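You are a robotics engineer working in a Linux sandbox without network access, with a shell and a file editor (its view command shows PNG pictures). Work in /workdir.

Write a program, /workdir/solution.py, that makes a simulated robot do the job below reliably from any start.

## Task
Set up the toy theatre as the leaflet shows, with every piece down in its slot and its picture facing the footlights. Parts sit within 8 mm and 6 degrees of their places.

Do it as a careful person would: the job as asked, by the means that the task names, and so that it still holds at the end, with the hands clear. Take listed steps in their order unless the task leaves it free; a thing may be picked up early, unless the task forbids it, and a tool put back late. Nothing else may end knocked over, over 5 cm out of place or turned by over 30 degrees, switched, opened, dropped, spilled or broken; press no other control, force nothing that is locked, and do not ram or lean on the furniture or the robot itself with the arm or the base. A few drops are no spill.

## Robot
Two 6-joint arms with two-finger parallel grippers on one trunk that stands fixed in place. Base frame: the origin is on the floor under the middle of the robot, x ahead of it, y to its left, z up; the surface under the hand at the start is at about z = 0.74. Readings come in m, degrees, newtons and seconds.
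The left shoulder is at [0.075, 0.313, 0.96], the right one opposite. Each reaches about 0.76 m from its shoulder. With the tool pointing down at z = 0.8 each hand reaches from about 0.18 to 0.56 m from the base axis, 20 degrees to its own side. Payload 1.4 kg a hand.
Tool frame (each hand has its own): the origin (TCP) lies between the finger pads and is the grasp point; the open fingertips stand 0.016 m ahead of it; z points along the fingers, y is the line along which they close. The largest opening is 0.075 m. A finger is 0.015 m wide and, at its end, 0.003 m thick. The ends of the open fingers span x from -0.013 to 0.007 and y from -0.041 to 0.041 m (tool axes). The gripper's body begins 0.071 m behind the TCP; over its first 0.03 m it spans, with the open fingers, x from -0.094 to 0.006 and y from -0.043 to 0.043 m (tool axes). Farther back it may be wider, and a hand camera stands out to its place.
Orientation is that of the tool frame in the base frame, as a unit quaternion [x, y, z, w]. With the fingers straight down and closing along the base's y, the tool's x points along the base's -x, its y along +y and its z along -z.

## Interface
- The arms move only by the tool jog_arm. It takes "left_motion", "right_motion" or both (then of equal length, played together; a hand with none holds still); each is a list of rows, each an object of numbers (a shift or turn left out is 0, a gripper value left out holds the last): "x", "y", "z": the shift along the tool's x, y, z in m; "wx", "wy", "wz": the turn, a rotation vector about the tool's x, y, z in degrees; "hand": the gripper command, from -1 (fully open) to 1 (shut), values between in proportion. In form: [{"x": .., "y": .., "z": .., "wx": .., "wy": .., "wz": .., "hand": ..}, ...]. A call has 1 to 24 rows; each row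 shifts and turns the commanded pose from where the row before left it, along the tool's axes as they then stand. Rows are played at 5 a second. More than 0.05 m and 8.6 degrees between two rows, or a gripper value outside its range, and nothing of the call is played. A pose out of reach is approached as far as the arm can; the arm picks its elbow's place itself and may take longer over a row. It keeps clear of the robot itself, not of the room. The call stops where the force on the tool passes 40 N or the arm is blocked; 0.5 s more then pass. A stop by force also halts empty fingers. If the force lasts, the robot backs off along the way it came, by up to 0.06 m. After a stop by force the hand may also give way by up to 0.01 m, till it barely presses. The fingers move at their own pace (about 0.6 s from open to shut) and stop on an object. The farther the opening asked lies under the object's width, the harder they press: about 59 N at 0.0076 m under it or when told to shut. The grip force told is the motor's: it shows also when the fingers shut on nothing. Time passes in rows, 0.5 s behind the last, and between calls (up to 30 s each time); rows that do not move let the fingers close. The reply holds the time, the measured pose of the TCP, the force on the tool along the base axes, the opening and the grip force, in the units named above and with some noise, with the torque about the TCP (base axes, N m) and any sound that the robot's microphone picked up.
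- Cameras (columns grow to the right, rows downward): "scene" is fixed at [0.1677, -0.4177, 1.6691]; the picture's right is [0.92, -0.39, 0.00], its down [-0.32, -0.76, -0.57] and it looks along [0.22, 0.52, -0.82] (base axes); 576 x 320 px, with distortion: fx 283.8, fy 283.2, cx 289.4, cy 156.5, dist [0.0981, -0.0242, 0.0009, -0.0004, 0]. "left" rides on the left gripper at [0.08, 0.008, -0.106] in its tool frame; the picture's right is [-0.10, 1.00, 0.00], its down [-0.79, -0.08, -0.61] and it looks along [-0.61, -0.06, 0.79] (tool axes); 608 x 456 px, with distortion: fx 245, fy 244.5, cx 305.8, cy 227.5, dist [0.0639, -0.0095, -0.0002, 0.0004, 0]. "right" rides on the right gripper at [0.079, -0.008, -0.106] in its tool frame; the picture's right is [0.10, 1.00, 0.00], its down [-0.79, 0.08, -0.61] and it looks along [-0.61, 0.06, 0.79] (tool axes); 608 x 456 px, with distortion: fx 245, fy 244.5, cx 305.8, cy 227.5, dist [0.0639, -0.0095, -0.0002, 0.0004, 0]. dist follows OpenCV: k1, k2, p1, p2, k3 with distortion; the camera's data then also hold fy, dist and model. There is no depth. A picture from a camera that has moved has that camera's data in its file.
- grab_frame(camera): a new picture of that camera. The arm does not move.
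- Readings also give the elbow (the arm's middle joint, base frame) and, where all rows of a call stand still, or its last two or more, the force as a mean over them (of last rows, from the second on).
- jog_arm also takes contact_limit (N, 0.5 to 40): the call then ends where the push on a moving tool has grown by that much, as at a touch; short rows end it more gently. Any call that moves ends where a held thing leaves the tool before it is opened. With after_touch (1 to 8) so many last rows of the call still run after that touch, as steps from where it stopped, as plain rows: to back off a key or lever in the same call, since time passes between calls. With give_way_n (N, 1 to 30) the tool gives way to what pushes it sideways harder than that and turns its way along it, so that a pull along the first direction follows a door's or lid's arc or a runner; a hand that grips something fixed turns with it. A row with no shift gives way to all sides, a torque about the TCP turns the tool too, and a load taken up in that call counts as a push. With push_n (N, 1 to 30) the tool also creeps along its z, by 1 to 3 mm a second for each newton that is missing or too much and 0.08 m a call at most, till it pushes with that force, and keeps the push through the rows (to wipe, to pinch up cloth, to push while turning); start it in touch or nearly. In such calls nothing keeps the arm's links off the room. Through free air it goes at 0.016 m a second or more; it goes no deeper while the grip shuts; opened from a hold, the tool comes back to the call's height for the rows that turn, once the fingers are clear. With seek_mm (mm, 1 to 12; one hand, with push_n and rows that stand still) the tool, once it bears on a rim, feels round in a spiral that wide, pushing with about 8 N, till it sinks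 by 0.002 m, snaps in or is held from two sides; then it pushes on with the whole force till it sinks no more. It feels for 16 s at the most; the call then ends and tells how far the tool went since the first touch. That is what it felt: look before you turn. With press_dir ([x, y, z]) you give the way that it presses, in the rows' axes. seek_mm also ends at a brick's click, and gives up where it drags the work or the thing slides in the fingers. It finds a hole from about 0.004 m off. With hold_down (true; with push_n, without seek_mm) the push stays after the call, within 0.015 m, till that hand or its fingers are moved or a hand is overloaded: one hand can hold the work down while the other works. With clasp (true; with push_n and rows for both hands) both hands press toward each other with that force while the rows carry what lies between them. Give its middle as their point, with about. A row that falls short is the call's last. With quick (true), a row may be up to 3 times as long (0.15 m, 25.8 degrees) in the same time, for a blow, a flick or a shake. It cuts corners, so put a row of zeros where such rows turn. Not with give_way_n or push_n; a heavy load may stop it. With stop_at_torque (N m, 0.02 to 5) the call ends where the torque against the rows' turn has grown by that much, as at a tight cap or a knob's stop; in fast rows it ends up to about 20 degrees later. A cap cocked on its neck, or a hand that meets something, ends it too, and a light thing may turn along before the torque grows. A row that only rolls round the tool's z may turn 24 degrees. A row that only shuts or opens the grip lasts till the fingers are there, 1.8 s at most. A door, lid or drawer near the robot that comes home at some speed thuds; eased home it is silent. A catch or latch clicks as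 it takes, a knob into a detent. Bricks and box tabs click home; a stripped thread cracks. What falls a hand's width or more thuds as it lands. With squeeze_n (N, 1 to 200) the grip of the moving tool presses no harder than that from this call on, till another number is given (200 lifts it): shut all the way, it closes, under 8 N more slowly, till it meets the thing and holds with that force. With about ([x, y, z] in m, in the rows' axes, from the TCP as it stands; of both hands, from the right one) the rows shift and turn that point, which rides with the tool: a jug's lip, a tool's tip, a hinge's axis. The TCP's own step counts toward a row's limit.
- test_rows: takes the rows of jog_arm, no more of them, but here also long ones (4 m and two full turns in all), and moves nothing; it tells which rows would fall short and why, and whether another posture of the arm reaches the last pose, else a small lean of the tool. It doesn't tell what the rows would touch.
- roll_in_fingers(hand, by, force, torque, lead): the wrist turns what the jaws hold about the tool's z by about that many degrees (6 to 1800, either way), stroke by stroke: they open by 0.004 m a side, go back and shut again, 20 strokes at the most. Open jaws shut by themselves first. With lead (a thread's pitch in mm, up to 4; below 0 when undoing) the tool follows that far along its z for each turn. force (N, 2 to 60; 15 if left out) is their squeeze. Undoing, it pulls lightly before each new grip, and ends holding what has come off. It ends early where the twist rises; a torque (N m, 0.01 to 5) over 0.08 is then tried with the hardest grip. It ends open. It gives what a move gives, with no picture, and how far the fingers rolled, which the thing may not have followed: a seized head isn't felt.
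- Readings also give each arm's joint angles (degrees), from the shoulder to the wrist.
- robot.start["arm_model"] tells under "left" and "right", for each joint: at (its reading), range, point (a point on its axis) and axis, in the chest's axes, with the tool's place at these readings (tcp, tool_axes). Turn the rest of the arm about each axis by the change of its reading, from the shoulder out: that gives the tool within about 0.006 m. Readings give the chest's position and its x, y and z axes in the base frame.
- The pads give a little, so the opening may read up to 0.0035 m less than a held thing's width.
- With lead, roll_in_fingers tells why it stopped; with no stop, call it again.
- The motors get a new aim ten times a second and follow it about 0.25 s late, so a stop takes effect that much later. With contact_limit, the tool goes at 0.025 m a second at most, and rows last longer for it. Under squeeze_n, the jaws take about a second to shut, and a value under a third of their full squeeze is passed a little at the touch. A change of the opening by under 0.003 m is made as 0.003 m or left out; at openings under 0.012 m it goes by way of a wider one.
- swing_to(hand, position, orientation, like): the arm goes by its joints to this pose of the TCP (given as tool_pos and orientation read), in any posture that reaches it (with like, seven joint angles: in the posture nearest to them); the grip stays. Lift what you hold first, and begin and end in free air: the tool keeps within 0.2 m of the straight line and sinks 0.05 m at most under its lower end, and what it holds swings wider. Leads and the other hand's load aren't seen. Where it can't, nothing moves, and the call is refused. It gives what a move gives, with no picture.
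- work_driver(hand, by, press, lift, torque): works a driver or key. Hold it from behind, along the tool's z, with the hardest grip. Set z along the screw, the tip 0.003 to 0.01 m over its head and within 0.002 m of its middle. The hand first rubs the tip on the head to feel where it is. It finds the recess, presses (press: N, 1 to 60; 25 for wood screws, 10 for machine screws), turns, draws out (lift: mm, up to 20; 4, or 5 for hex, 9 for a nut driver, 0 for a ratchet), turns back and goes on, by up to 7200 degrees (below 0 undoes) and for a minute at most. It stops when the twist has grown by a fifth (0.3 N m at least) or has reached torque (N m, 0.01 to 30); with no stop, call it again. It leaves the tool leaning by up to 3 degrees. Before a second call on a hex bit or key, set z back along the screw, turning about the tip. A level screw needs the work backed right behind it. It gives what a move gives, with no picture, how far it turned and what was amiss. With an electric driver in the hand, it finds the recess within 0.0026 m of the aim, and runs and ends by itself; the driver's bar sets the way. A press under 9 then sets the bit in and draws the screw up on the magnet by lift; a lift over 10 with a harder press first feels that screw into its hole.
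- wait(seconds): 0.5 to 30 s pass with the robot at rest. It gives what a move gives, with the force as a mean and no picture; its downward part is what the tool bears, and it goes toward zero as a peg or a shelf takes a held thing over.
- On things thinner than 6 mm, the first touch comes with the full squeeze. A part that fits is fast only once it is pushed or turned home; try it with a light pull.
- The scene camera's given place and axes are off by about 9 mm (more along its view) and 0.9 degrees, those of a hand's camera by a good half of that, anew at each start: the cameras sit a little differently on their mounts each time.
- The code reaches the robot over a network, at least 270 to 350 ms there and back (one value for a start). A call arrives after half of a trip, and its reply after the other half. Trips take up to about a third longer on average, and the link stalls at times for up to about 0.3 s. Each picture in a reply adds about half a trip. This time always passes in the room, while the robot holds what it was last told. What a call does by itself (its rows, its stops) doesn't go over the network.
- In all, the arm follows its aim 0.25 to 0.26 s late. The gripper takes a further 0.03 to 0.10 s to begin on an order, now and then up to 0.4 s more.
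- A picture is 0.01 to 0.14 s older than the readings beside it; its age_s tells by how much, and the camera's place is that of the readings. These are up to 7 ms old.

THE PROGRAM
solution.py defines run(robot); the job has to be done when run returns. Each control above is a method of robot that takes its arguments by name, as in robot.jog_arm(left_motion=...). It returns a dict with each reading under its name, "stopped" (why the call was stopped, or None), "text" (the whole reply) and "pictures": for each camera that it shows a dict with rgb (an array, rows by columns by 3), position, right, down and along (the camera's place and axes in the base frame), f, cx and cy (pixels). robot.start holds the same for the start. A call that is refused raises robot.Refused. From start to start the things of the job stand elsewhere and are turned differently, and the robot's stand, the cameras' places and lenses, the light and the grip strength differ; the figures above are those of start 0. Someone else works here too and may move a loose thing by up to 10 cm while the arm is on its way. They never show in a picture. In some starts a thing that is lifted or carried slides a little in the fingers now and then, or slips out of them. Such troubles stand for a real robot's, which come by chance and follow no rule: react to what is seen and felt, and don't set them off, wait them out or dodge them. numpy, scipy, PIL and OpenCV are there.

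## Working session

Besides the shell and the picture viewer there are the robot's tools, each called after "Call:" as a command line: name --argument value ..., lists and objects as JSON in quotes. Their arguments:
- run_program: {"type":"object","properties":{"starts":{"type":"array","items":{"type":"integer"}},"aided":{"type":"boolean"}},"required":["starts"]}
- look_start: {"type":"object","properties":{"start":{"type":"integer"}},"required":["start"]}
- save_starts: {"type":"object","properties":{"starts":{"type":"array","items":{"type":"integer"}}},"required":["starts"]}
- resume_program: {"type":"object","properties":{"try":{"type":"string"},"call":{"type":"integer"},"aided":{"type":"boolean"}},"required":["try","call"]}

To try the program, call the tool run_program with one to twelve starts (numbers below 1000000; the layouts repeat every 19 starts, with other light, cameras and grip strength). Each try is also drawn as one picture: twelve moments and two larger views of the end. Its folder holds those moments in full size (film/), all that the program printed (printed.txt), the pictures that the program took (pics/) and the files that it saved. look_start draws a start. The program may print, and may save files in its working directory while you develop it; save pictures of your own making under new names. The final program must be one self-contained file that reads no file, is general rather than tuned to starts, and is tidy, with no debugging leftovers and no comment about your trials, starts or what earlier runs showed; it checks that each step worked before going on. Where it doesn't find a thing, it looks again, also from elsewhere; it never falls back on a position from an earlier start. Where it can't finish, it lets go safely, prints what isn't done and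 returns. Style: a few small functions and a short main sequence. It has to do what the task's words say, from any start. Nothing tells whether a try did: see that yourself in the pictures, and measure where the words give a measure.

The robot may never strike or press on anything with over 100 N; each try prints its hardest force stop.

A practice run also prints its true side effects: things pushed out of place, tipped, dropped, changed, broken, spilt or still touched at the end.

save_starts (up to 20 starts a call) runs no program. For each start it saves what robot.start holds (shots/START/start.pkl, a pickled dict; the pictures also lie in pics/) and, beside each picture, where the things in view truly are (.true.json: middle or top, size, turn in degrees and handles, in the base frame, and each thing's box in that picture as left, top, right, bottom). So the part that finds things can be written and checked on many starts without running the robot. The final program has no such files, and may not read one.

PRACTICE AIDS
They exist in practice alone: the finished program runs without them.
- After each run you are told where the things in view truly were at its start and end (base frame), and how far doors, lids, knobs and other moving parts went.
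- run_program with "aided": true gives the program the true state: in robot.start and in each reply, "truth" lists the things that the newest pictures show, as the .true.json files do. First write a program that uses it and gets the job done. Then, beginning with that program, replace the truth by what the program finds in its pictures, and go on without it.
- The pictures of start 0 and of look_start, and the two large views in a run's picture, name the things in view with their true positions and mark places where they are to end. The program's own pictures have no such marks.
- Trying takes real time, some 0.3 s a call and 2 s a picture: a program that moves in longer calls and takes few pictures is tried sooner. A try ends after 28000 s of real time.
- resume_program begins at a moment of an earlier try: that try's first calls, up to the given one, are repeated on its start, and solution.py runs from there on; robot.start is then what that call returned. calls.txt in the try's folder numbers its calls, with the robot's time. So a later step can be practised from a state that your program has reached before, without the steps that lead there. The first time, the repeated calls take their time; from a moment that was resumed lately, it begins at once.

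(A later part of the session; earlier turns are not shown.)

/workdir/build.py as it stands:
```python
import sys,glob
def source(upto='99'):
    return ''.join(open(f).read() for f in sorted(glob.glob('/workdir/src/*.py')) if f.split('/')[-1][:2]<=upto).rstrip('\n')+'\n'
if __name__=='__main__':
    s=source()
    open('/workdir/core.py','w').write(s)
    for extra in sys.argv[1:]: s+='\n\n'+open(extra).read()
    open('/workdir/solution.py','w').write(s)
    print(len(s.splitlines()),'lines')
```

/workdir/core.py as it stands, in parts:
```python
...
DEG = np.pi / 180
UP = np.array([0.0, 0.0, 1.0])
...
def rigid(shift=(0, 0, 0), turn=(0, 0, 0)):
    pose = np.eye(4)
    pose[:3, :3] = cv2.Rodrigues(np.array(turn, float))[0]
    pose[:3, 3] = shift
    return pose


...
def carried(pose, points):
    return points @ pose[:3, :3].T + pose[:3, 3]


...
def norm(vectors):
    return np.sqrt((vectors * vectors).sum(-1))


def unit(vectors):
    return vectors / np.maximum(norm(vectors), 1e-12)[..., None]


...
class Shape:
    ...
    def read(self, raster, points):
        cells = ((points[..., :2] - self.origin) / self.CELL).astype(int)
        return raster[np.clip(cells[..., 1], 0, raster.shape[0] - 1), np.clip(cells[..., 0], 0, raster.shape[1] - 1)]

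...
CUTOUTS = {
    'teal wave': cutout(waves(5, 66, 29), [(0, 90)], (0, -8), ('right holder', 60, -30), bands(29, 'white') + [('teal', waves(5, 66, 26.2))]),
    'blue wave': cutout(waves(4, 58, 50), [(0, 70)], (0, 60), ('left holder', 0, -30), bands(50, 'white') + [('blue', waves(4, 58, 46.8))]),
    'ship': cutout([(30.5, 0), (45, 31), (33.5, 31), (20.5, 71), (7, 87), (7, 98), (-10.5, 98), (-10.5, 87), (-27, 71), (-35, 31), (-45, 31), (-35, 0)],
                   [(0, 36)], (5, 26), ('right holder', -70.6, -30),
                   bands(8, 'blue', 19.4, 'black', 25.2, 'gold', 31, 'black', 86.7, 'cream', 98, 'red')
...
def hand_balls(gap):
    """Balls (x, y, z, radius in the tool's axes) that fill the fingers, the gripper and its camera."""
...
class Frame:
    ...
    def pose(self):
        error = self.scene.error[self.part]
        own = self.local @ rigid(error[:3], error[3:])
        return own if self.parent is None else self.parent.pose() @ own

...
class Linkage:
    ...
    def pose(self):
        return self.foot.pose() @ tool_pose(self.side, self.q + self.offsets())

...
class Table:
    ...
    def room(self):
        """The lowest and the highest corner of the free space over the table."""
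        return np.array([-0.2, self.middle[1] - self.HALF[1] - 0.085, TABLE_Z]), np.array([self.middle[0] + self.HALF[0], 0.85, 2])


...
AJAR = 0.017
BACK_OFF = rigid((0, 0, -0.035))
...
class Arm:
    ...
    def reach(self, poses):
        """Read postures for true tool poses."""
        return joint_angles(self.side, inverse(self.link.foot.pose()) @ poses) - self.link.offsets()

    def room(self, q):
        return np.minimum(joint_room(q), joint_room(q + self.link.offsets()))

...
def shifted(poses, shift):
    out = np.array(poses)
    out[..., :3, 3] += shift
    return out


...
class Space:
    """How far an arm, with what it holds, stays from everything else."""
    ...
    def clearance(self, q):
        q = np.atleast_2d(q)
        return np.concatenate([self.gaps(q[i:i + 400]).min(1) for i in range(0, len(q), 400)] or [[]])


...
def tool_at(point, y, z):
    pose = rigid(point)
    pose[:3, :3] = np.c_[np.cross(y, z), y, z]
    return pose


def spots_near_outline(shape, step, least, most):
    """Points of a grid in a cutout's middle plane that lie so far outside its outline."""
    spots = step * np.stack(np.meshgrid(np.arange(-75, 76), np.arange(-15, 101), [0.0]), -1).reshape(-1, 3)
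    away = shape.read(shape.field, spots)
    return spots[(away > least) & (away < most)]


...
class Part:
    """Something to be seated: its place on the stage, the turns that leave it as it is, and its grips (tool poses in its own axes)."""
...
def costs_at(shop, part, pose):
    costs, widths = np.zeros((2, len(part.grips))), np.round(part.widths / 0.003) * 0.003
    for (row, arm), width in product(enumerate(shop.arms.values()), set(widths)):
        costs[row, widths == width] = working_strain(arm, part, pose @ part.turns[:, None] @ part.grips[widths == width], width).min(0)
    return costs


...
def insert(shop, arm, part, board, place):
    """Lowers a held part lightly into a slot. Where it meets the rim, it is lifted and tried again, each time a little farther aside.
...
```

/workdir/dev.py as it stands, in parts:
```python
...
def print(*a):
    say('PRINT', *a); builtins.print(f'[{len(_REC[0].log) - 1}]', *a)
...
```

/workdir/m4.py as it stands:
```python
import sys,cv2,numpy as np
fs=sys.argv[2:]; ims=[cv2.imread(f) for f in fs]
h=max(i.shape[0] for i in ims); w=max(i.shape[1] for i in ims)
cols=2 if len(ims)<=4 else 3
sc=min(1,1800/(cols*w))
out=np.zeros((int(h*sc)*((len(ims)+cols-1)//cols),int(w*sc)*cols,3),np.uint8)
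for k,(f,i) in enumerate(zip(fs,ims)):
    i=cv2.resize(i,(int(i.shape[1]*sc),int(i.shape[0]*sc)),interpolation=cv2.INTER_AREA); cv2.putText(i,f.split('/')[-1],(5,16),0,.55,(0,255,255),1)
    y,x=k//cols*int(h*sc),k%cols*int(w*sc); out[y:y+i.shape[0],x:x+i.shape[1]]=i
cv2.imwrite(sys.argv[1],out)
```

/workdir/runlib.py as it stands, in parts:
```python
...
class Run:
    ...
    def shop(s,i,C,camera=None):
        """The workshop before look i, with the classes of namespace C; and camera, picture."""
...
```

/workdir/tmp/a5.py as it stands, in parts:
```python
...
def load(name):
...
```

```bash
cd /workdir && cat tmp/e2.py; cat runlib.py; cat tmp/drop.py; cat dev.py | head -120
```

```text
import sys; sys.path.insert(0,'/workdir')
import core; from core import *
from runlib import Run
import time
cases={'a':(30,'teal wave',27,169,(421,-505,770)),'b':(30,'ship',187,330,(246,81,779)),'c':(11,'castle',87,220,(386,193,793)),'d':(32,'cliff',27,151,(283,-201,742)),
'e':(9,'teal wave',124,273,(432,-293,774)),'f':(9,'tree',26,60,None),'g':(11,'blue wave',26,40,None),'h':(13,'ship',217,232,None),'i':(32,'sky',166,171,(526,135,795)),'j':(32,'arch',186,200,(513,-300,802)),'k':(9,'arch',286,295,None)}
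out=[]
for key in sys.argv[1]:
    s,name,a,b,true=cases[key]; r=Run(f'/workdir/runs/021_start{s}'); part=Part(name,(0,0)); todo=[]
    for (i,c) in r.snaps:
        if a<=i<=b:
            shop,cam,pic=r.shop(i,vars(core),c)
            if name in shop.things: true=true or tuple(carried(shop.things[name].pose(),part.shape.middle)*1000); continue
            todo.append((shop,cam,pic,i))
    seen=[]
    for shop,cam,pic,i in todo:
        v=shop.view(cam,pic); P=np.array(true)/1000+np.array([[x,y,.005] for x in(-.03,0,.03) for y in (-.03,0,.03)])
        if v.in_sight(P,.55).mean()>.4: seen.append((shop,cam,pic,i))
    print(key,name,'true',np.round(true),'views',len(todo),'seen in',len(seen))
    for shop,cam,pic,i in seen[:int(sys.argv[2])]:
        v=shop.look(cam,pic); t=time.process_time(); cl=Clues(v); t1=time.process_time()-t
        poses,sc=likely_poses(shop,part,[cl],rigid(shop.last_places[name])[None]); m=carried(poses[0],part.shape.middle)*1000
        print('  ',i,cam,len(cl.spots),np.round(m),'off',round(norm(m-true)),'n',np.round(poses[0][:3,2],2),round(sc[0],2),f'cpu {t1:.1f} {time.process_time()-t:.1f}')
        im=np.uint8(np.clip(v.rgb,0,255))[...,::-1].copy(); im[cl.spots[:,1],cl.spots[:,0]]=(255,0,0)
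        cv2.polylines(im,[np.int32(v.spots(carried(poses[0],np.c_[part.shape.outline,0*part.shape.outline[:,0]])))],True,(0,255,0),1); cv2.putText(im,f'{key}{i} {sc[0]:.2f}',(5,20),0,.7,(0,255,255),2); out.append(im[:300])
while len(out)%3: out.append(0*out[0])
cv2.imwrite('/workdir/tmp/m.jpg',np.vstack([np.hstack(out[k:k+3]) for k in range(0,min(len(out),15),3)]))
"""Loads a run: logged replies with pictures, and snapshots of the workshop before each look."""
import os, pickle, glob, cv2, io, zlib
class Run:
    def __init__(s, path, snaps=None):
        s.path=os.path.abspath(path) if '/' in path else glob.glob(f'/workdir/runs/{path}*')[0]; s.L=pickle.load(open(s.path+'/log.pkl','rb'))
        files=sorted(glob.glob(s.path+'/pics/*.png'),key=lambda f:int(f.split('/')[-1].split('_')[0]))
        s.files={(0,c):f'{s.path}/pics/000_{c}.png' for c in ('scene','left','right')}
        s.files.update(zip([(i,c) for i,x in enumerate(s.L) if i for c in x[2].get('pictures',{})],files[3:]))
        f=snaps or s.path+'/snaps.pkl'
        if os.path.exists(f): s.snaps,s.moves=pickle.load(open(f,'rb'))
    def reply(s,i):
        r=dict(s.L[i][2]); r['pictures']={c:dict(p,rgb=cv2.imread(s.files[i,c])[...,::-1].copy()) for c,p in r.get('pictures',{}).items()}; return r
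    def shop(s,i,C,camera=None):
        """The workshop before look i, with the classes of namespace C; and camera, picture."""
        camera=camera or next(c for n,c in s.snaps if n==i)
        class U(pickle.Unpickler):
            def persistent_load(u,p):
                if p=='robot': return None
                if isinstance(p,tuple): return p[1]
                return C[p[6:]] if p.startswith('class ') else C['SHAPES'][p]
        shop=U(io.BytesIO(zlib.decompress(s.snaps[i,camera]))).load()
        if not hasattr(shop,'table'):
            import numpy as np
            shop.table=shop.scene.table=C['Table'](); shop.seen=np.zeros(len(shop.table.GRID),bool); del shop.__dict__['unseen']
            for a in shop.arms.values(): a.setbacks=0
        shop.seen=shop.seen.astype(float)
        return shop,camera,s.reply(i).get('pictures',{}).get(camera)
import re as _re
_SETS = [['teal wave', 'ship', 'lighthouse'], ['blue wave', 'castle', 'tree'], ['cliff', 'sky', 'arch'], ['lighthouse', 'tree', 'sky'], ['castle', 'teal wave', 'arch'], ['ship', 'blue wave', 'cliff']]
_DROPPED, _DR = set(), np.random.default_rng()
_follow2 = Arm.follow
def _dropping(self, postures, free=True, **k):
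    import sys
    if self.load and self.load.name not in _DROPPED and sys._getframe(1).f_code.co_name == 'travel':
        _DROPPED.add(self.load.name); n = max(1, int(len(postures) * _DR.uniform(0.1, 0.9)))
        _follow2(self, postures[:n], free, **k)
        say('DROP', self.load.name, carried(self.load.pose(), self.load.shape.middle) * 1000)
        self.set_gap(0.03); self.set_gap(0); raise Trouble('dropped on purpose')
    _follow2(self, postures, free, **k)
Arm.follow = _dropping
def work_through(shop, parts, left):
    m = _re.search(r'start(\d+)', os.getcwd()); k = int(m[1]) if m else int(abs(shop.robot.start['left_tool_pos'][0]) * 1e4)
    chosen = [p for n in _SETS[k % 6] for p in parts if p.name == n]; builtins.print([p.name for p in chosen])
    known = parts
    for i, p in enumerate(chosen):
        fails = 0
        for _ in range(12):
            try:
                if advance(shop, known, chosen[i:]): print(p.name, 'seated'); break
            except Trouble as trouble:
                print(f'{p.name}: {trouble}'); recover(shop, trouble); fails += 'not found' in str(trouble) or 'cannot be reached' in str(trouble)
                if fails == 2: print(p.name, 'GIVEN UP'); finish(shop, [p]); known = [q for q in known if q is not p]; break
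        if p.name not in shop.things: break
    return chosen[:1]
import pickle, time as _time, os, traceback, builtins
np.set_printoptions(linewidth=200, suppress=True, precision=2)
class Recorder:
    def __init__(self, robot):
        self.robot, self.start, self.Refused, self.log, self.t = robot, robot.start, robot.Refused, [('start', {}, self.strip(robot.start))], 0
    def strip(self, r):
        return dict(r, pictures={c: {k: v for k, v in p.items() if k != 'rgb'} for c, p in r.get('pictures', {}).items()})
    def __getattr__(self, name):
        def call(**kw):
            try: r = getattr(self.robot, name)(**kw)
            except self.robot.Refused as e:
                self.log.append((name, kw, dict(refused=str(e)))); raise
            self.log.append((name, kw, self.strip(r))); self.t = r.get('time_s', self.t)
            odd = [l for l in r.get('text', '').splitlines() if not l.startswith(('time_s', 'left_', 'right_', 'chest', 'left joints', 'right joints', 'stops so far', 'picture', 'taken', 'head pan'))]
            if odd: say('!!', ' | '.join(odd)[:400])
            return r
        return call
    def save(self): pickle.dump(self.log, open('log.pkl', 'wb')); pickle.dump((_SNAPS, _MOVES), open('snaps.pkl', 'wb'))
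def overlay(view, name):
    im = cv2.resize(np.uint8(np.clip(view.rgb * (0.7 + 0.3 * view.clear[..., None]), 0, 255)), None, fx=1.5, fy=1.5, interpolation=cv2.INTER_CUBIC)
    for spots, good in view.__dict__.get('fits', []):
        for s, g in zip(spots, good):
            cv2.circle(im, (int((s[0] + .5) * 24 - 8), int((s[1] + .5) * 24 - 8)), 10, (0, 255, 0) if g else (255, 0, 255), -1, cv2.LINE_AA, 4)
    cv2.imwrite(name, im[..., ::-1], [cv2.IMWRITE_JPEG_QUALITY, 85])
_accept = View.accept
def _logged_accept(self, fit):
    _accept(self, fit); self.__dict__.setdefault('fits', []).append((self.project(fit.edges.points()), fit.good))
View.accept = _logged_accept
_look = Workshop.look
class _Pickler(pickle.Pickler):
    def persistent_id(self, x):
        if isinstance(x, Recorder): return 'robot'
        if isinstance(x, (Shape, Lamp)): return next(n for n, s in SHAPES.items() if s is x)
        if isinstance(x, type) and x.__name__ in ('Workshop', 'Scene', 'Frame', 'Linkage', 'Arm', 'Servo', 'Table'): return 'class ' + x.__name__
        if isinstance(x, dict) and x.get("pictures") and any("rgb" in p for p in x["pictures"].values()): return ('reading', Recorder.strip(None, x))
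def snapshot(shop, name):
    import io, zlib
    f = io.BytesIO(); _Pickler(f).dump(shop); _SNAPS[name] = zlib.compress(f.getvalue(), 1)
_SNAPS = {}
def _logged_look(self, camera, *a, **k):
    snapshot(self, (len(self.robot.log) - (1 if a else 0), camera))
    view = _look(self, camera, *a, **k); n = len(self.robot.log) - 1
    loads = {a.load for a in self.arms.values()}
    say(f'look {camera}', ' '.join(f'{m.name[:7]}:{f:.2f}' for m, f in view.shares.items() if m.parent is None or m in loads or f < .65), 'LOST' * bool(self.lost), *self.lost,
        *[f'grip{mmdeg(twist_between(_GRIP[0], inverse(t.local)))}' for t in loads if t and _GRIP], *[f'seat{where(self)}' for t in loads if t and _PART])
    if hasattr(view, 'rgb'): overlay(view, f'v{n:03d}_{camera}.jpg')
    return view
Workshop.look = _logged_look
_REC, _GRIP, _PART = [], [], []
def where(shop):
    part, board, place = _PART; return mmdeg(twist_between(board.pose() @ place, shop.things[part.name].pose()))
def say(*a):
    r = _REC[0]
    with open('dev.txt', 'a') as f: builtins.print(f'[{len(r.log) - 1} {r.t:.0f}s]', *a, file=f)
def print(*a):
    say('PRINT', *a); builtins.print(f'[{len(_REC[0].log) - 1}]', *a)
def mmdeg(t): return np.round(t / spread(1, 1), 1)
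def _brief(x):
    if isinstance(x, Arm): return x.side
    if isinstance(x, (Part, Frame)): return x.name
    if isinstance(x, np.ndarray) and x.shape == (4, 4): return f'{np.round(x[:3, 3] * 1000)}'
    if isinstance(x, np.ndarray) and x.shape == (2,): return f'{np.round(x * 1000, 1)}'
    if isinstance(x, np.ndarray) and x.ndim == 3: return f'{np.round(x[0, :3, 3] * 1000)} n{np.round(x[0, :3, 2], 2)}'
    if isinstance(x, np.ndarray) and x.shape == (40,): return f'{x[0]:.2f}'
    if isinstance(x, tuple): return '(' + ' '.join(map(_brief, x)) + ')'
    if isinstance(x, (float, np.floating)): return f'{x:.3g}'
    if isinstance(x, (str, int, np.integer, bool, np.bool_)): return str(x)
    return '-' if x is None else ''
def _trace(name, result=False):
    f = globals()[name]
    def g(*a, **k):
        if name == 'insert': _PART[:] = a[2:5]
        if name in ('take', 'hand_over', 'lay_down'): _PART[:] = []
        if name == 'hold': _GRIP[:] = [a[2]]
        if name == 'grasp': G = a[2].grips[a[3]]; say('  grip', np.round(G[:3, 3] * 1000), 'z', G[:3, 2], 'y', G[:3, 1])
        if not result: say(name.upper(), *map(_brief, a))
        t = _time.process_time(); out = f(*a, **k)
        if name == 'grasp': say('  got', mmdeg(twist_between(G, out)), 'gap', a[1].gap)
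        if result and (out is not None or name != 'better_place'): say(' ', name, *map(_brief, a), '->', _brief(out), f'cpu {_time.process_time() - t:.1f}')
        return out
    globals()[name] = g
for _n in ('take', 'hand_over', 'lay_down', 'insert', 'slide', 'find_lamp', 'find_cutout', 'explore', 'finish', 'grasp', 'hold', 'check_slot'): _trace(_n)
for _n in ('first_grip', 'better_place', 'search_lamp', 'off_place', 'likely_poses'): _trace(_n, True)
_line = Arm.line
def _logged_line(self, goals, *a, **k):
    _line(self, goals, *a, **k); e = np.reshape(goals, (-1, 4, 4))[-1]
    say('  line', self.side, 'miss', np.round((self.pose()[:3, 3] - e[:3, 3]) * 1000, 1), mmdeg(twist_between(e, self.pose()))[3:], 'F', self.reading.get(self.side + '_force'))
Arm.line = _logged_line
_follow, _MOVES = Arm.follow, []
def _logged_follow(self, postures, free=True, **k):
    m = dict(side=self.side, q0=self.q, aim0=self.aim, postures=np.array(postures), free=free, servo=self.servo.values.copy(), load=self.load and self.load.name)
    _follow(self, postures, free, **k); _MOVES.append(dict(m, n=len(self.robot.log) - 1, q=self.q, aim=self.aim))
Arm.follow = _logged_follow
def recorded(body):
    def run(robot):
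        rec = Recorder(robot); _REC[:] = [rec]; t = _time.time()
        try: body(rec)
        except Exception: say(traceback.format_exc()); builtins.print(traceback.format_exc()[-900:])
        rec.save(); builtins.print('calls', len(rec.log), 'robot', round(rec.t), 'real', round(_time.time() - t), 'cpu', round(_time.process_time()))
    return run
run = recorded(run)
```

```bash
cd /workdir && for s in 6 7 8 9 10 11 12 14; do echo "== $s"; cut -c1-150 runs/024_start$s/printed.txt | uniq -c | head -24; done
```

```text
== 6
      1 ['teal wave', 'ship', 'lighthouse']
      1 [32] teal wave: dropped on purpose
      1 [63] teal wave: the right arm was stopped: out of reach
      1 [65] teal wave: the left arm was stopped: out of reach
      1 [67] teal wave: the left arm was stopped: out of reach
      1 [69] teal wave: the left arm was stopped: out of reach
      1 [71] teal wave: the left arm was stopped: out of reach
      1 [87] teal wave seated
      1 [100] ship: dropped on purpose
      2 [106] ship: the ship cannot be reached
      1 [106] ship GIVEN UP
      1 [119] lighthouse: dropped on purpose
      1 [145] lighthouse: the lighthouse was not found
      1 [175] lighthouse: the lighthouse was not found
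      1 [175] lighthouse GIVEN UP
      1 [180] Not done: teal wave
      1 calls 181 robot 549 real 704 cpu 180
== 7
      1 ['blue wave', 'castle', 'tree']
      1 [30] blue wave: dropped on purpose
      1 [51] blue wave: the fingers missed the blue wave
      1 [62] blue wave: the fingers missed the blue wave
      1 [73] blue wave: the fingers missed the blue wave
      1 [84] blue wave: the fingers missed the blue wave
      1 [95] blue wave: the fingers missed the blue wave
      1 [106] blue wave: the fingers missed the blue wave
      1 [155] blue wave seated
      1 [166] castle: dropped on purpose
      1 [181] castle: the left arm was stopped: stopped in row 5 (left hand): the held thing left the tool; the commanded pose is now the measured one
      1 [200] castle: the castle is not seen in the hand
      1 [204] castle: the castle is not seen in the hand
      1 [208] castle: the castle is not seen in the hand
      1 [212] castle: the castle is not seen in the hand
      1 [216] castle: the castle is not seen in the hand
      1 [220] castle: the castle is not seen in the hand
      1 [250] tree: dropped on purpose
      1 [274] tree: the tree was not found
      1 [310] tree: the tree was not found
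      1 [310] tree GIVEN UP
      1 [317] Not done: blue wave
      1 calls 318 robot 916 real 1115 cpu 268
== 8
      1 ['cliff', 'sky', 'arch']
      1 [31] cliff: dropped on purpose
      2 [43] cliff: the cliff cannot be reached
      1 [43] cliff GIVEN UP
      1 [58] sky: dropped on purpose
      1 [77] sky: the sky is not seen where it was
      1 [94] sky: the sky is not seen where it was
      1 [109] sky: the sky is not seen where it was
      1 [120] sky: the sky is not seen where it was
      1 [152] sky seated
      1 [165] arch: dropped on purpose
      1 [214] arch seated
      1 [216] Not done: cliff
      1 calls 217 robot 704 real 892 cpu 270
== 9
      1 ['lighthouse', 'tree', 'sky']
      1 [31] lighthouse: dropped on purpose
      1 [37] lighthouse: the lighthouse is not seen in the hand
      1 [46] lighthouse: the lighthouse is not seen in the hand
      1 [58] lighthouse: the lighthouse is not seen in the hand
      1 [67] lighthouse: the right arm was stopped: stopped in row 11 (right hand): the held thing left the tool; the commanded pose is now the measured one
      2 [78] lighthouse: the lighthouse cannot be reached
      1 [78] lighthouse GIVEN UP
      1 [94] tree: dropped on purpose
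      1 [134] tree seated
      1 [146] sky: dropped on purpose
      1 [201] sky seated
      1 [206] Not done: lighthouse
      1 calls 207 robot 616 real 838 cpu 183
== 10
      1 ['castle', 'teal wave', 'arch']
      1 [32] castle: dropped on purpose
      1 [58] castle: the castle has shifted in the fingers
      1 [100] castle seated
      1 [113] teal wave: dropped on purpose
      1 [143] teal wave: the teal wave was not found
      1 [173] teal wave: the teal wave was not found
      1 [173] teal wave GIVEN UP
      1 [179] Not done: castle
      1 calls 180 robot 595 real 722 cpu 182
== 11
      1 ['ship', 'blue wave', 'cliff']
      1 [33] ship: dropped on purpose
      1 [78] ship seated
      1 [92] blue wave: dropped on purpose
      1 [109] blue wave: the blue wave is not seen where it was
      1 [123] blue wave: the left arm was stopped: out of reach
      1 [125] blue wave: the left arm was stopped: out of reach
      1 [133] blue wave: the left arm was stopped: out of reach
      1 [141] blue wave: the left arm was stopped: out of reach
      1 [149] blue wave: the left arm was stopped: stopped in row 3 (left hand): the held thing left the tool; the commanded pose is now the measured one
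      1 [168] blue wave: the fingers missed the blue wave
      1 [182] blue wave: the fingers missed the blue wave
      2 [182] blue wave: the blue wave cannot be reached
      1 [182] blue wave GIVEN UP
      1 [196] cliff: dropped on purpose
      1 [205] cliff: the cliff is not seen where it was
      1 [213] cliff: the cliff is not seen where it was
      1 [229] cliff: the cliff was not found
      1 [256] cliff: the cliff is not seen where it was
      1 [275] cliff: the cliff was not found
      1 [275] cliff GIVEN UP
      1 [279] Not done: ship
      1 calls 280 robot 883 real 1041 cpu 332
== 12
      1 ['teal wave', 'ship', 'lighthouse']
      1 [30] teal wave: dropped on purpose
      1 [71] teal wave seated
      1 [84] ship: dropped on purpose
      2 [90] ship: the ship cannot be reached
      1 [90] ship GIVEN UP
      1 [105] lighthouse: dropped on purpose
      1 [148] lighthouse seated
      1 [152] Not done: teal wave
      1 calls 153 robot 398 real 460 cpu 83
== 14
      1 ['cliff', 'sky', 'arch']
      1 [47] cliff: dropped on purpose
      1 [91] cliff seated
      1 [105] sky: dropped on purpose
      1 [119] sky: the right arm was stopped: stopped in row 9 (right hand): the held thing left the tool; the commanded pose is now the measured one
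      1 [164] sky seated
      1 [178] arch: dropped on purpose
      1 [225] arch seated
      1 [233] Not done: cliff
      1 calls 234 robot 699 real 880 cpu 211
```

```bash
cd /workdir && python3 build.py dev.py >/dev/null && cat > tmp/cr.py <<'EOF'
import sys; sys.path.insert(0,'/workdir')
import core; from core import *
from runlib import Run
np.set_printoptions(linewidth=200, suppress=True, precision=2)
cases=[(6,'ship',106),(12,'ship',90),(8,'cliff',43),(9,'lighthouse',78),(11,'blue wave',182)]
for s,name,n in cases:
    r=Run(f'/workdir/runs/024_start{s}'); part=Part(name,CUTOUTS[name].seat)
    i,c=min([(i,c) for i,c in r.snaps if i>n]); shop,cam,pic=r.shop(i,vars(core),c)
    t=shop.things[name]; print(s,name,i,np.round(carried(t.pose(),part.shape.middle)*1000),'n',t.pose()[:3,2], 'grips',len(part.grips),(part.widths>0.01).sum())
    c0=costs_at(shop,part,t.pose()); print('  finite',np.isfinite(c0).sum(1))
    for arm in shop.arms.values():
        out=[]
        for g,w,f in zip(part.grips,part.widths,part.faults):
            tool=t.pose()@g
            if w<0.01 or tool[2,2]>-0.3: continue
            poses=np.array([tool,shifted(tool,UP*(part.depth+0.008)),tool@BACK_OFF]); q=arm.reach(poses)
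            sp=Space(arm,None,w+AJAR,without=t)
            out.append((arm.room(q).min()/DEG,sp.clearance(q).min()*1000,w*1000,f))
        out=np.array(out); ok=out[out[:,0]>2]
        print('  ',arm.side,len(out),'reach',len(ok),'best clear',np.round(ok[np.argsort(-ok[:,1])[:4]],1).tolist(), 'best room',np.round(out[:,0].max(),1))
EOF
python3 tmp/cr.py; ls runs/024_start6 | head -80 | tr '\n' ' '
```

```text
6 ship 111 [ 454. -390.  810.] n [-0.99 -0.16  0.01] grips 556 60
  finite [0 0]
calls.txt dev.txt film film.png log.pkl mem.txt pics printed.txt snaps.pkl solution.py v000_left.jpg v000_right.jpg v000_scene.jpg v002_left.jpg v004_left.jpg v006_left.jpg v009_right.jpg v011_right.jpg v013_right.jpg v016_right.jpg v018_left.jpg v022_right.jpg v024_right.jpg v034_scene.jpg v036_right.jpg v040_right.jpg v042_right.jpg v050_left.jpg v053_left.jpg v055_left.jpg v062_left.jpg v074_left.jpg v076_right.jpg v078_left.jpg v080_right.jpg v082_right.jpg v086_right.jpg v087_right.jpg v091_right.jpg v093_right.jpg v102_scene.jpg v104_right.jpg v106_right.jpg v111_right.jpg v113_right.jpg v121_scene.jpg v123_right.jpg v126_left.jpg v129_left.jpg v131_right.jpg v133_right.jpg v134_left.jpg v136_right.jpg v138_right.jpg v140_right.jpg v141_right.jpg v143_right.jpg v145_right.jpg v146_scene.jpg v149_left.jpg v152_left.jpg v154_right.jpg v156_left.jpg v159_left.jpg v162_left.jpg v164_left.jpg v166_left.jpg v169_left.jpg v171_left.jpg v173_right.jpg v175_left.jpg Traceback (most recent call last):
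  File "/workdir/tmp/cr.py", line 19, in <module>
    out=np.array(out); ok=out[out[:,0]>2]
                              ~~~^^^^^
IndexError: too many indices for array: array is 1-dimensional, but 2 were indexed
```

```bash
cd /workdir && sed -i 's/out=np.array(out); ok/out=np.array(out+[(-99,-99,0,0)]); ok/' tmp/cr.py && python3 tmp/cr.py; ls runs/024_start12/v0[89]* runs/024_start8/v0[34]* runs/024_start9/v07* runs/024_start11/v1[78]*
```

```text
6 ship 111 [ 454. -390.  810.] n [-0.99 -0.16  0.01] grips 556 60
  finite [0 0]
   left 1 reach 0 best clear [] best room -99
   right 1 reach 0 best clear [] best room -99
12 ship 96 [596. -69. 742.] n [-0.  0.  1.] grips 556 60
  finite [0 0]
   left 31 reach 0 best clear [] best room -14.5
   right 31 reach 2 best clear [[26.9, -5.8, 36.0, 8.6], [29.0, -9.8, 36.0, 9.5]] best room 29.0
8 cliff 50 [ 478. -209.  775.] n [-0.  0.  1.] grips 636 96
  finite [0 0]
   left 49 reach 0 best clear [] best room -11.8
   right 49 reach 46 best clear [[28.6, -12.9, 40.7, 6.8], [28.3, -12.9, 39.8, 6.4], [28.5, -14.4, 56.9, 11.8], [33.2, -15.1, 34.7, 9.0]] best room 37.3
9 lighthouse 86 [600. 121. 743.] n [ 0. -0. -1.] grips 480 96
  finite [0 0]
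   left 49 reach 7 best clear [[6.5, 0.5, 18.0, 9.0], [8.1, -0.3, 18.0, 10.0], [21.2, -0.5, 18.0, 10.0], [16.3, -5.0, 26.7, 8.1]] best room 21.2
   right 49 reach 0 best clear [] best room -14.2
11 blue wave 188 [326. 323. 775.] n [0.02 0.01 1.  ] grips 615 108
  finite [0 0]
   left 55 reach 47 best clear [[33.5, -2.6, 57.2, 11.0], [33.7, -3.7, 42.1, 10.3], [33.5, -5.7, 42.3, 11.0], [28.1, -9.2, 64.1, 9.4]] best room 43.7
   right 55 reach 0 best clear [] best room -14.2
runs/024_start11/v172_left.jpg
runs/024_start11/v174_left.jpg
runs/024_start11/v182_left.jpg
runs/024_start11/v188_right.jpg
runs/024_start12/v086_scene.jpg
runs/024_start12/v088_right.jpg
runs/024_start12/v090_right.jpg
runs/024_start12/v096_right.jpg
runs/024_start12/v098_right.jpg
runs/024_start8/v033_scene.jpg
runs/024_start8/v035_left.jpg
runs/024_start8/v038_left.jpg
runs/024_start8/v041_right.jpg
runs/024_start8/v043_left.jpg
runs/024_start9/v072_right.jpg
runs/024_start9/v074_right.jpg
runs/024_start9/v076_left.jpg
runs/024_start9/v078_left.jpg
```

```bash
cd /workdir && python3 m4.py tmp/m.jpg runs/024_start6/v106_right.jpg runs/024_start12/v090_right.jpg runs/024_start8/v041_right.jpg runs/024_start9/v078_left.jpg runs/024_start11/v182_left.jpg runs/024_start11/v172_left.jpg; python3 -c "
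import cv2; print(cv2.imread('/workdir/tmp/m.jpg').shape)"
```

```text
(900, 1800, 3)
```

View /workdir/tmp/m.jpg

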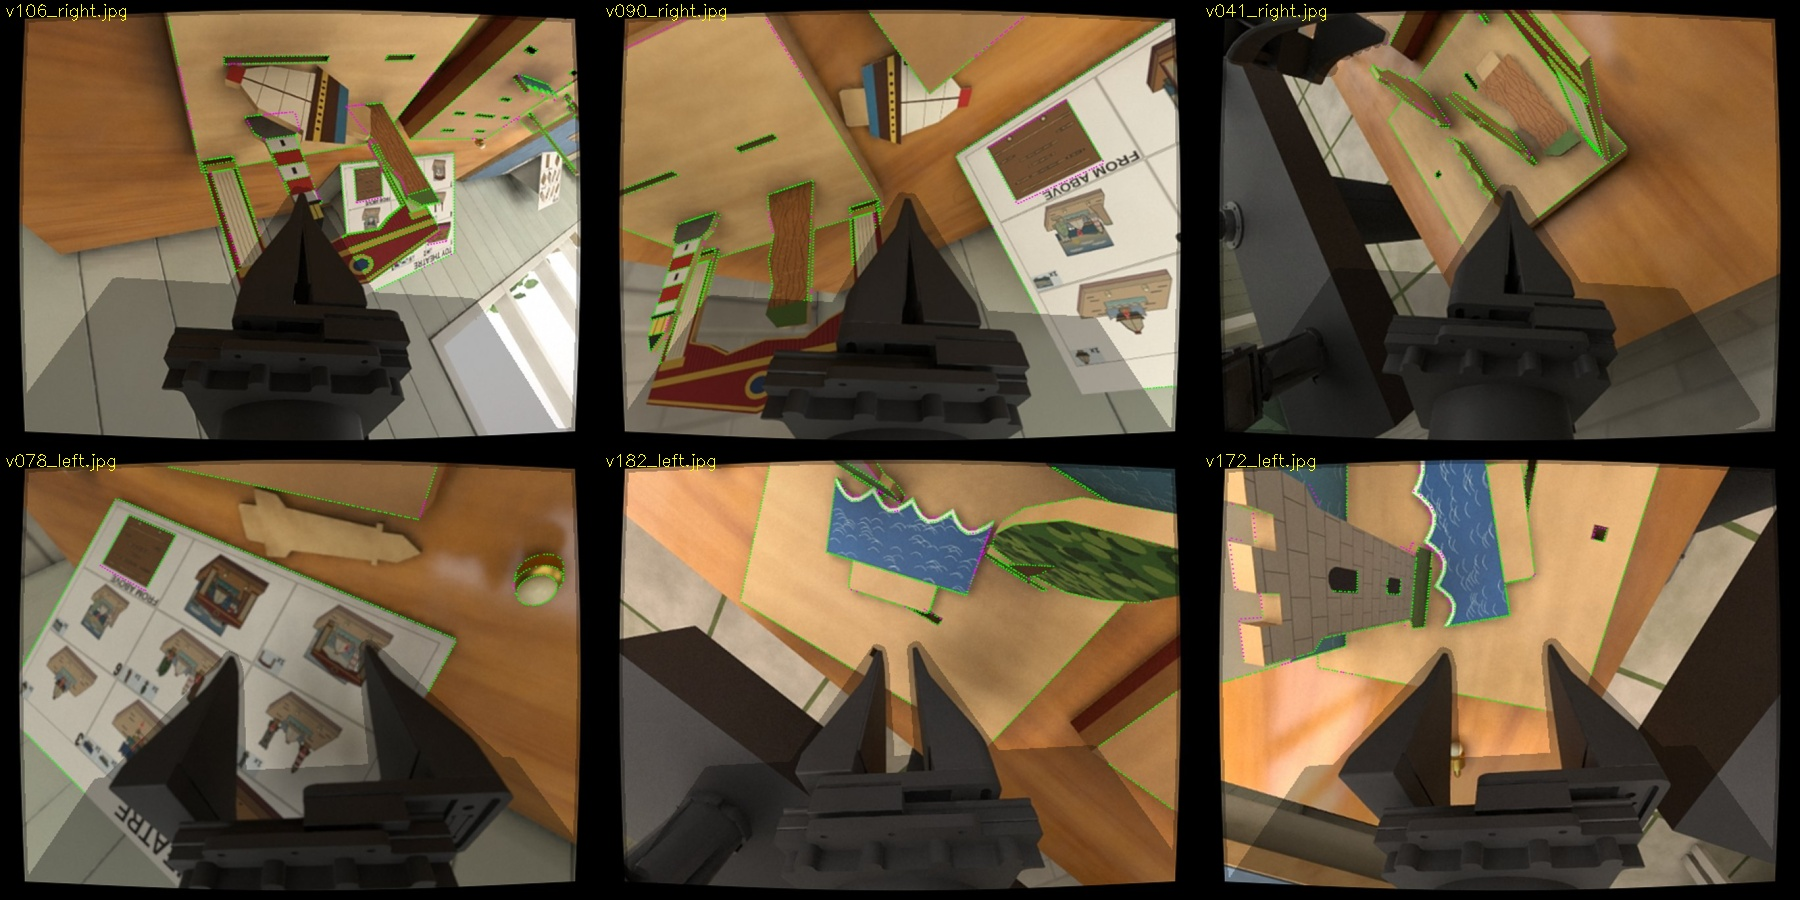

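```bash
cd /workdir && cat > tmp/cr2.py <<'EOF'
import sys; sys.path.insert(0,'/workdir')
import core; from core import *
from runlib import Run
np.set_printoptions(linewidth=200, suppress=True, precision=2)
cases=[(12,'ship',90),(8,'cliff',43),(9,'lighthouse',78),(11,'blue wave',182)]
def pairs_of(shape, binsize=0.015, fmax=13):
    def away(points): return shape.read(shape.field, points)
    spots = spots_near_outline(shape, 0.002, 0.0035, 0.006)
    outward = unit(np.stack([away(spots + step) - away(spots - step) for step in 0.003 * np.eye(3)], -1))
    bend = np.abs(sum(away(spots + sign * 0.008 * np.cross(outward, UP)) - away(spots) for sign in (-1, 1)))
    middles, ways, widths = (spots[:, None] + spots) / 2, unit(spots[:, None] - spots), cdist(spots, spots) - away(spots)[:, None] - away(spots)
    square = (ways * outward[:, None]).sum(2) * (away(spots[:, None] + 0.008 * ways) > 0.007)
    faults = 6 + 30 * (2 - square - square.T) + 300 * (bend[:, None] + bend) + 30 * norm(middles - shape.middle)
    pairs = np.argwhere((np.minimum(square, square.T) > 0.93) & (widths > 0.012) & (widths < 0.067) & (away(middles) < -0.004) & (faults < fmax))
    best = {(*np.round(middles[i, j] / binsize), *np.round(ways[i, j])): (i, j) for i, j in pairs[np.argsort(-faults[tuple(pairs.T)])]}
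    return [(middles[at],ways[at],widths[at],faults[at]) for at in best.values()]
for s,name,n in cases:
    r=Run(f'/workdir/runs/024_start{s}'); part=Part(name,CUTOUTS[name].seat)
    i,c=min([(i,c) for i,c in r.snaps if i>n]); shop,cam,pic=r.shop(i,vars(core),c)
    t=shop.things[name]; P=pairs_of(part.shape); print(s,name,len(P))
    side=-np.sign(t.pose()[2,2])
    for arm in shop.arms.values():
        out=[]
        for m,y,w,f in P:
          sp=Space(arm,None,w+AJAR,without=t)
          for slant in range(-50,51,10):
           for lean in (0,):
            g=tool_at(m,y,side*UP)@rigid(turn=(lean*DEG,slant*DEG,0)); hb=hand_balls(w+AJAR)
            B=carried(g,hb[:,:3]); low=(B[:,2]*side+hb[:,3]); g=shifted(g,-side*UP*(low.max()+0.0002))
            g=shifted(g,-(g[:3,2]*0.013)*[1,1,0])
            tool=t.pose()@g
            poses=np.array([tool,shifted(tool,UP*(part.depth+0.008)),tool@BACK_OFF]); q=arm.reach(poses)
            if arm.room(q).min()>2*DEG: out.append((arm.room(q).min()/DEG,sp.clearance(q).min()*1000,w*1000,f,slant,*m[:2]*1000,np.argmax(low)))
        out=np.array(out+[(-99,-99,0,0,0,0,0,0)]); ok=out[out[:,0]>2]
        print('  ',arm.side,'reach',len(ok),'best clear',np.round(ok[np.argsort(-ok[:,1])[:4]],1).tolist())
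EOF
python3 tmp/cr2.py
```

```text
12 ship 16
   left reach 4 best clear [[12.4, -18.8, 32.2, 11.0, -30.0, -35.0, 16.0, 0.0], [39.1, -20.8, 32.2, 11.0, -40.0, -35.0, 16.0, 0.0], [19.5, -45.8, 32.2, 11.7, -50.0, 33.0, 16.0, 57.0], [55.2, -45.9, 32.2, 11.0, -50.0, -35.0, 16.0, 57.0]]
   right reach 22 best clear [[17.2, -3.7, 17.5, 8.4, -40.0, -2.0, 94.0, 0.0], [26.0, -3.7, 36.0, 7.6, -20.0, 0.0, -12.0, 0.0], [45.9, -6.8, 36.0, 7.6, -30.0, 0.0, -12.0, 0.0], [60.5, -9.3, 36.0, 7.6, -40.0, 0.0, -12.0, 0.0]]
8 cliff 32
   left reach 16 best clear [[47.5, -8.7, 57.2, 10.7, -50.0, -2.0, 16.0, 57.0], [56.7, -10.9, 47.2, 12.0, -50.0, 7.0, -9.0, 57.0], [38.7, -11.7, 47.8, 12.1, -40.0, 6.0, -6.0, 0.0], [40.2, -12.0, 47.2, 12.0, -40.0, 7.0, -9.0, 0.0]]
   right reach 280 best clear [[16.8, -4.7, 34.7, 8.1, 50.0, -10.0, 112.0, 36.0], [6.6, -6.1, 39.4, 7.5, 50.0, -7.0, 84.0, 36.0], [21.4, -7.5, 34.7, 8.0, 50.0, -10.0, 113.0, 36.0], [5.6, -7.7, 39.3, 7.4, 50.0, -8.0, 84.0, 36.0]]
9 lighthouse 32
   left reach 93 best clear [[23.0, 2.4, 18.0, 9.0, -40.0, 0.0, 120.0, 0.0], [24.9, 2.2, 18.0, 9.0, -50.0, 0.0, 120.0, 57.0], [23.4, 1.7, 18.0, 9.0, 30.0, 0.0, 120.0, 4.0], [16.5, 0.1, 18.0, 9.0, 10.0, 0.0, 120.0, 4.0]]
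   right reach 3 best clear [[6.1, -19.4, 58.0, 9.8, -40.0, 4.0, 1.0, 0.0], [23.3, -44.0, 46.2, 11.1, -50.0, 2.0, 11.0, 57.0], [34.4, -45.4, 58.0, 9.8, -50.0, 4.0, 1.0, 57.0]]
11 blue wave 46
   left reach 366 best clear [[16.6, 1.5, 52.5, 10.9, 50.0, -36.0, 25.0, 36.0], [27.2, 1.2, 52.5, 10.9, 40.0, -36.0, 25.0, 4.0], [34.2, 1.2, 52.5, 10.9, 30.0, -36.0, 25.0, 4.0], [5.4, -1.2, 57.2, 10.0, 50.0, -41.0, 24.0, 36.0]]
   right reach 3 best clear [[5.1, -8.8, 63.1, 12.2, -50.0, -16.0, 22.0, 57.0], [15.4, -13.0, 65.3, 9.4, -50.0, 35.0, 10.0, 57.0], [5.7, -18.9, 50.5, 10.9, -50.0, 54.0, 25.0, 57.0]]
```

```bash
cd /workdir && awk -F'[][ ]' '$2>=32 && $2<=120' runs/024_start7/dev.txt | grep -v "off_pl\|look " | cut -c1-170 | head -70; python3 - <<'EOF'
import pickle
for s,a,b in((7,40,120),(11,150,182)):
    L=pickle.load(open(f'/workdir/runs/024_start{s}/log.pkl','rb'))
    print(s,[(i,k.get('left_motion',k.get('right_motion'))[0]['hand'],r['left_finger_gap'],r['right_finger_gap']) for i,(n,k,r) in enumerate(L) if a<=i<=b and n=='jog_arm' and k.get('left_motion',k.get('right_motion'))[0].get('hand')==1])
EOF
```

```text
[32 80s] EXPLORE  blue wave
[34 87s]   likely_poses  blue wave  [573.   2. 900.] n[0. 0. 1.] -> ([513. -24. 790.] n[0.05 0.05 1.  ] 0.71) cpu 1.9
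[36 93s]   likely_poses  blue wave  [513. -24. 790.] n[0.05 0.05 1.  ] -> ([521. -24. 792.] n[ 0.02  0.02 -1.  ] 0.58) cpu 2.2
[38 98s]   likely_poses  blue wave  [521. -24. 792.] n[ 0.02  0.02 -1.  ] -> ([521. -24. 793.] n[ 0.03  0.03 -1.  ] 1.18) cpu 2.4
[38 98s]   first_grip  blue wave -> (38.1 left 546) cpu 8.2
[38 98s] TAKE  blue wave
[38 98s]   first_grip  blue wave -> (38.1 left 546) cpu 0.4
[38 98s]   grip [-52.  22. -17.] z [ 0.34 -0.03  0.94] y [-0.08 -1.    0.  ]
[38 98s] GRASP  left blue wave 546 [0. 0. 0.]
[46 130s]   line left miss [-1.7  2.   5. ] [-0.2  0.3 -0. ] F [-6.0, 3.8, 2.4]
[49 134s]   line left miss [-1.4 -0.4 -1.8] [0.2 0.1 0. ] F [3.2, -2.0, -1.1]
[51 138s] PRINT blue wave: the fingers missed the blue wave
[51 138s]   first_grip  blue wave -> (38.5 left 564) cpu 0.4
[51 138s] TAKE  blue wave
[51 138s]   first_grip  blue wave -> (38.5 left 564) cpu 0.4
[51 138s]   grip [-24.  10. -17.] z [ 0.34 -0.02  0.94] y [-0.06 -1.    0.  ]
[51 138s] GRASP  left blue wave 564 [0. 0. 0.]
[57 151s]   line left miss [-1.3 -0.9  5.1] [ 0.1 -0.1  0.1] F [-7.1, 5.8, 1.3]
[60 156s]   line left miss [ 1.7  0.8 -1.1] [0.  0.  0.1] F [4.2, -3.2, -1.3]
[62 160s] PRINT blue wave: the fingers missed the blue wave
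[62 160s]   first_grip  blue wave -> (42.3 left 546) cpu 0.4
[62 160s] TAKE  blue wave
[62 160s]   first_grip  blue wave -> (42.3 left 546) cpu 0.4
[62 160s]   grip [-52.  22. -17.] z [ 0.34 -0.03  0.94] y [-0.08 -1.    0.  ]
[62 160s] GRASP  left blue wave 546 [0. 0. 0.]
[68 174s]   line left miss [-1.5 -0.6  4.4] [-0.1  0.1  0.3] F [-4.5, 4.5, 1.9]
[71 179s]   line left miss [-1.1  1.6 -0.6] [0.1 0.2 0.2] F [7.0, -6.2, -0.4]
[73 183s] PRINT blue wave: the fingers missed the blue wave
[73 183s]   first_grip  blue wave -> (42.4 left 564) cpu 0.4
[73 183s] TAKE  blue wave
[73 183s]   first_grip  blue wave -> (42.4 left 564) cpu 0.4
[73 183s]   grip [-24.  10. -17.] z [ 0.34 -0.02  0.94] y [-0.06 -1.    0.  ]
[73 183s] GRASP  left blue wave 564 [0. 0. 0.]
[79 196s]   line left miss [-0.1 -1.5  4.8] [ 0.  -0.2  0.1] F [-4.9, 3.9, 0.5]
[82 201s]   line left miss [ 0.1  0.5 -0.7] [0.  0.1 0.1] F [7.7, -6.8, 0.5]
[84 205s] PRINT blue wave: the fingers missed the blue wave
[84 205s]   first_grip  blue wave -> (46.2 left 546) cpu 0.4
[84 205s] TAKE  blue wave
[84 205s]   first_grip  blue wave -> (46.2 left 546) cpu 0.4
[84 205s]   grip [-52.  22. -17.] z [ 0.34 -0.03  0.94] y [-0.08 -1.    0.  ]
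[84 205s] GRASP  left blue wave 546 [0. 0. 0.]
[90 218s]   line left miss [-0.8 -1.5  4.6] [-0.  -0.2  0.2] F [-4.2, 4.1, 0.7]
[93 223s]   line left miss [ 0.8 -0.2  0.1] [-0.1 -0.2  0.2] F [3.8, -4.2, 0.4]
[95 227s] PRINT blue wave: the fingers missed the blue wave
[95 227s]   first_grip  blue wave -> (46.4 left 564) cpu 0.4
[95 227s] TAKE  blue wave
[95 227s]   first_grip  blue wave -> (46.4 left 564) cpu 0.4
[95 227s]   grip [-24.  10. -17.] z [ 0.34 -0.02  0.94] y [-0.06 -1.    0.  ]
[95 227s] GRASP  left blue wave 564 [0. 0. 0.]
[101 240s]   line left miss [-0.6 -1.1  5.1] [ 0.  -0.1  0.1] F [-3.0, 3.0, 1.2]
[104 245s]   line left miss [ 0.9 -0.2 -0.1] [ 0.1 -0.2  0. ] F [6.2, -6.4, -0.7]
[106 249s] PRINT blue wave: the fingers missed the blue wave
[106 249s]   first_grip  blue wave -> (48.3 right 607) cpu 0.4
[106 249s] TAKE  blue wave
[106 249s]   first_grip  blue wave -> (48.3 right 607) cpu 0.4
[106 249s]   grip [ 12.  10. -17.] z [0. 0. 1.] y [-0.06 -1.    0.  ]
[106 249s] GRASP  right blue wave 607 [0. 0. 0.]
[113 267s]   line right miss [-0.1  0.2  1.7] [ 0.   0.1 -0.2] F [1.3, -0.3, 3.1]
[114 269s]   got [-0.1  0.   5.1  0.   0.1 -0. ] gap 0.0657
[114 269s] HOLD right blue wave [ 12.  10. -12.]
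[115 272s]   line right miss [ 0.5 -0.2 -1. ] [-0.   0.  -0.1] F [0.5, -0.9, -1.5]
[115 272s] HAND_OVER  right blue wave 432
[118 280s]   grip [-48.  36.   0.] z [ 0.64 -0.77  0.  ] y [0. 0. 1.]
[118 280s] GRASP  left blue wave 432 [0. 0. 0.]
7 [(47, 1.0, 0.0, 0.0), (58, 1.0, 0.0, 0.0), (69, 1.0, 0.0, 0.0), (80, 1.0, 0.0, 0.0), (91, 1.0, 0.0, 0.0), (102, 1.0, 0.0, 0.0), (114, 1.0, 0.0179, 0.0657)]
11 [(163, 1.0, 0.0, 0.0222), (176, 1.0, 0.0, 0.0222)]
```

```bash
cd /workdir && ls runs/024_start7/v0[4-6]*; python3 m4.py tmp/m.jpg runs/024_start7/v043_left.jpg runs/024_start7/v045_left.jpg runs/024_start7/v051_left.jpg runs/024_start7/v056_left.jpg runs/024_start7/v062_left.jpg runs/024_start7/v112_right.jpg
```

```text
runs/024_start7/v043_left.jpg
runs/024_start7/v045_left.jpg
runs/024_start7/v051_left.jpg
runs/024_start7/v054_left.jpg
runs/024_start7/v056_left.jpg
runs/024_start7/v062_left.jpg
runs/024_start7/v065_left.jpg
runs/024_start7/v067_left.jpg
```

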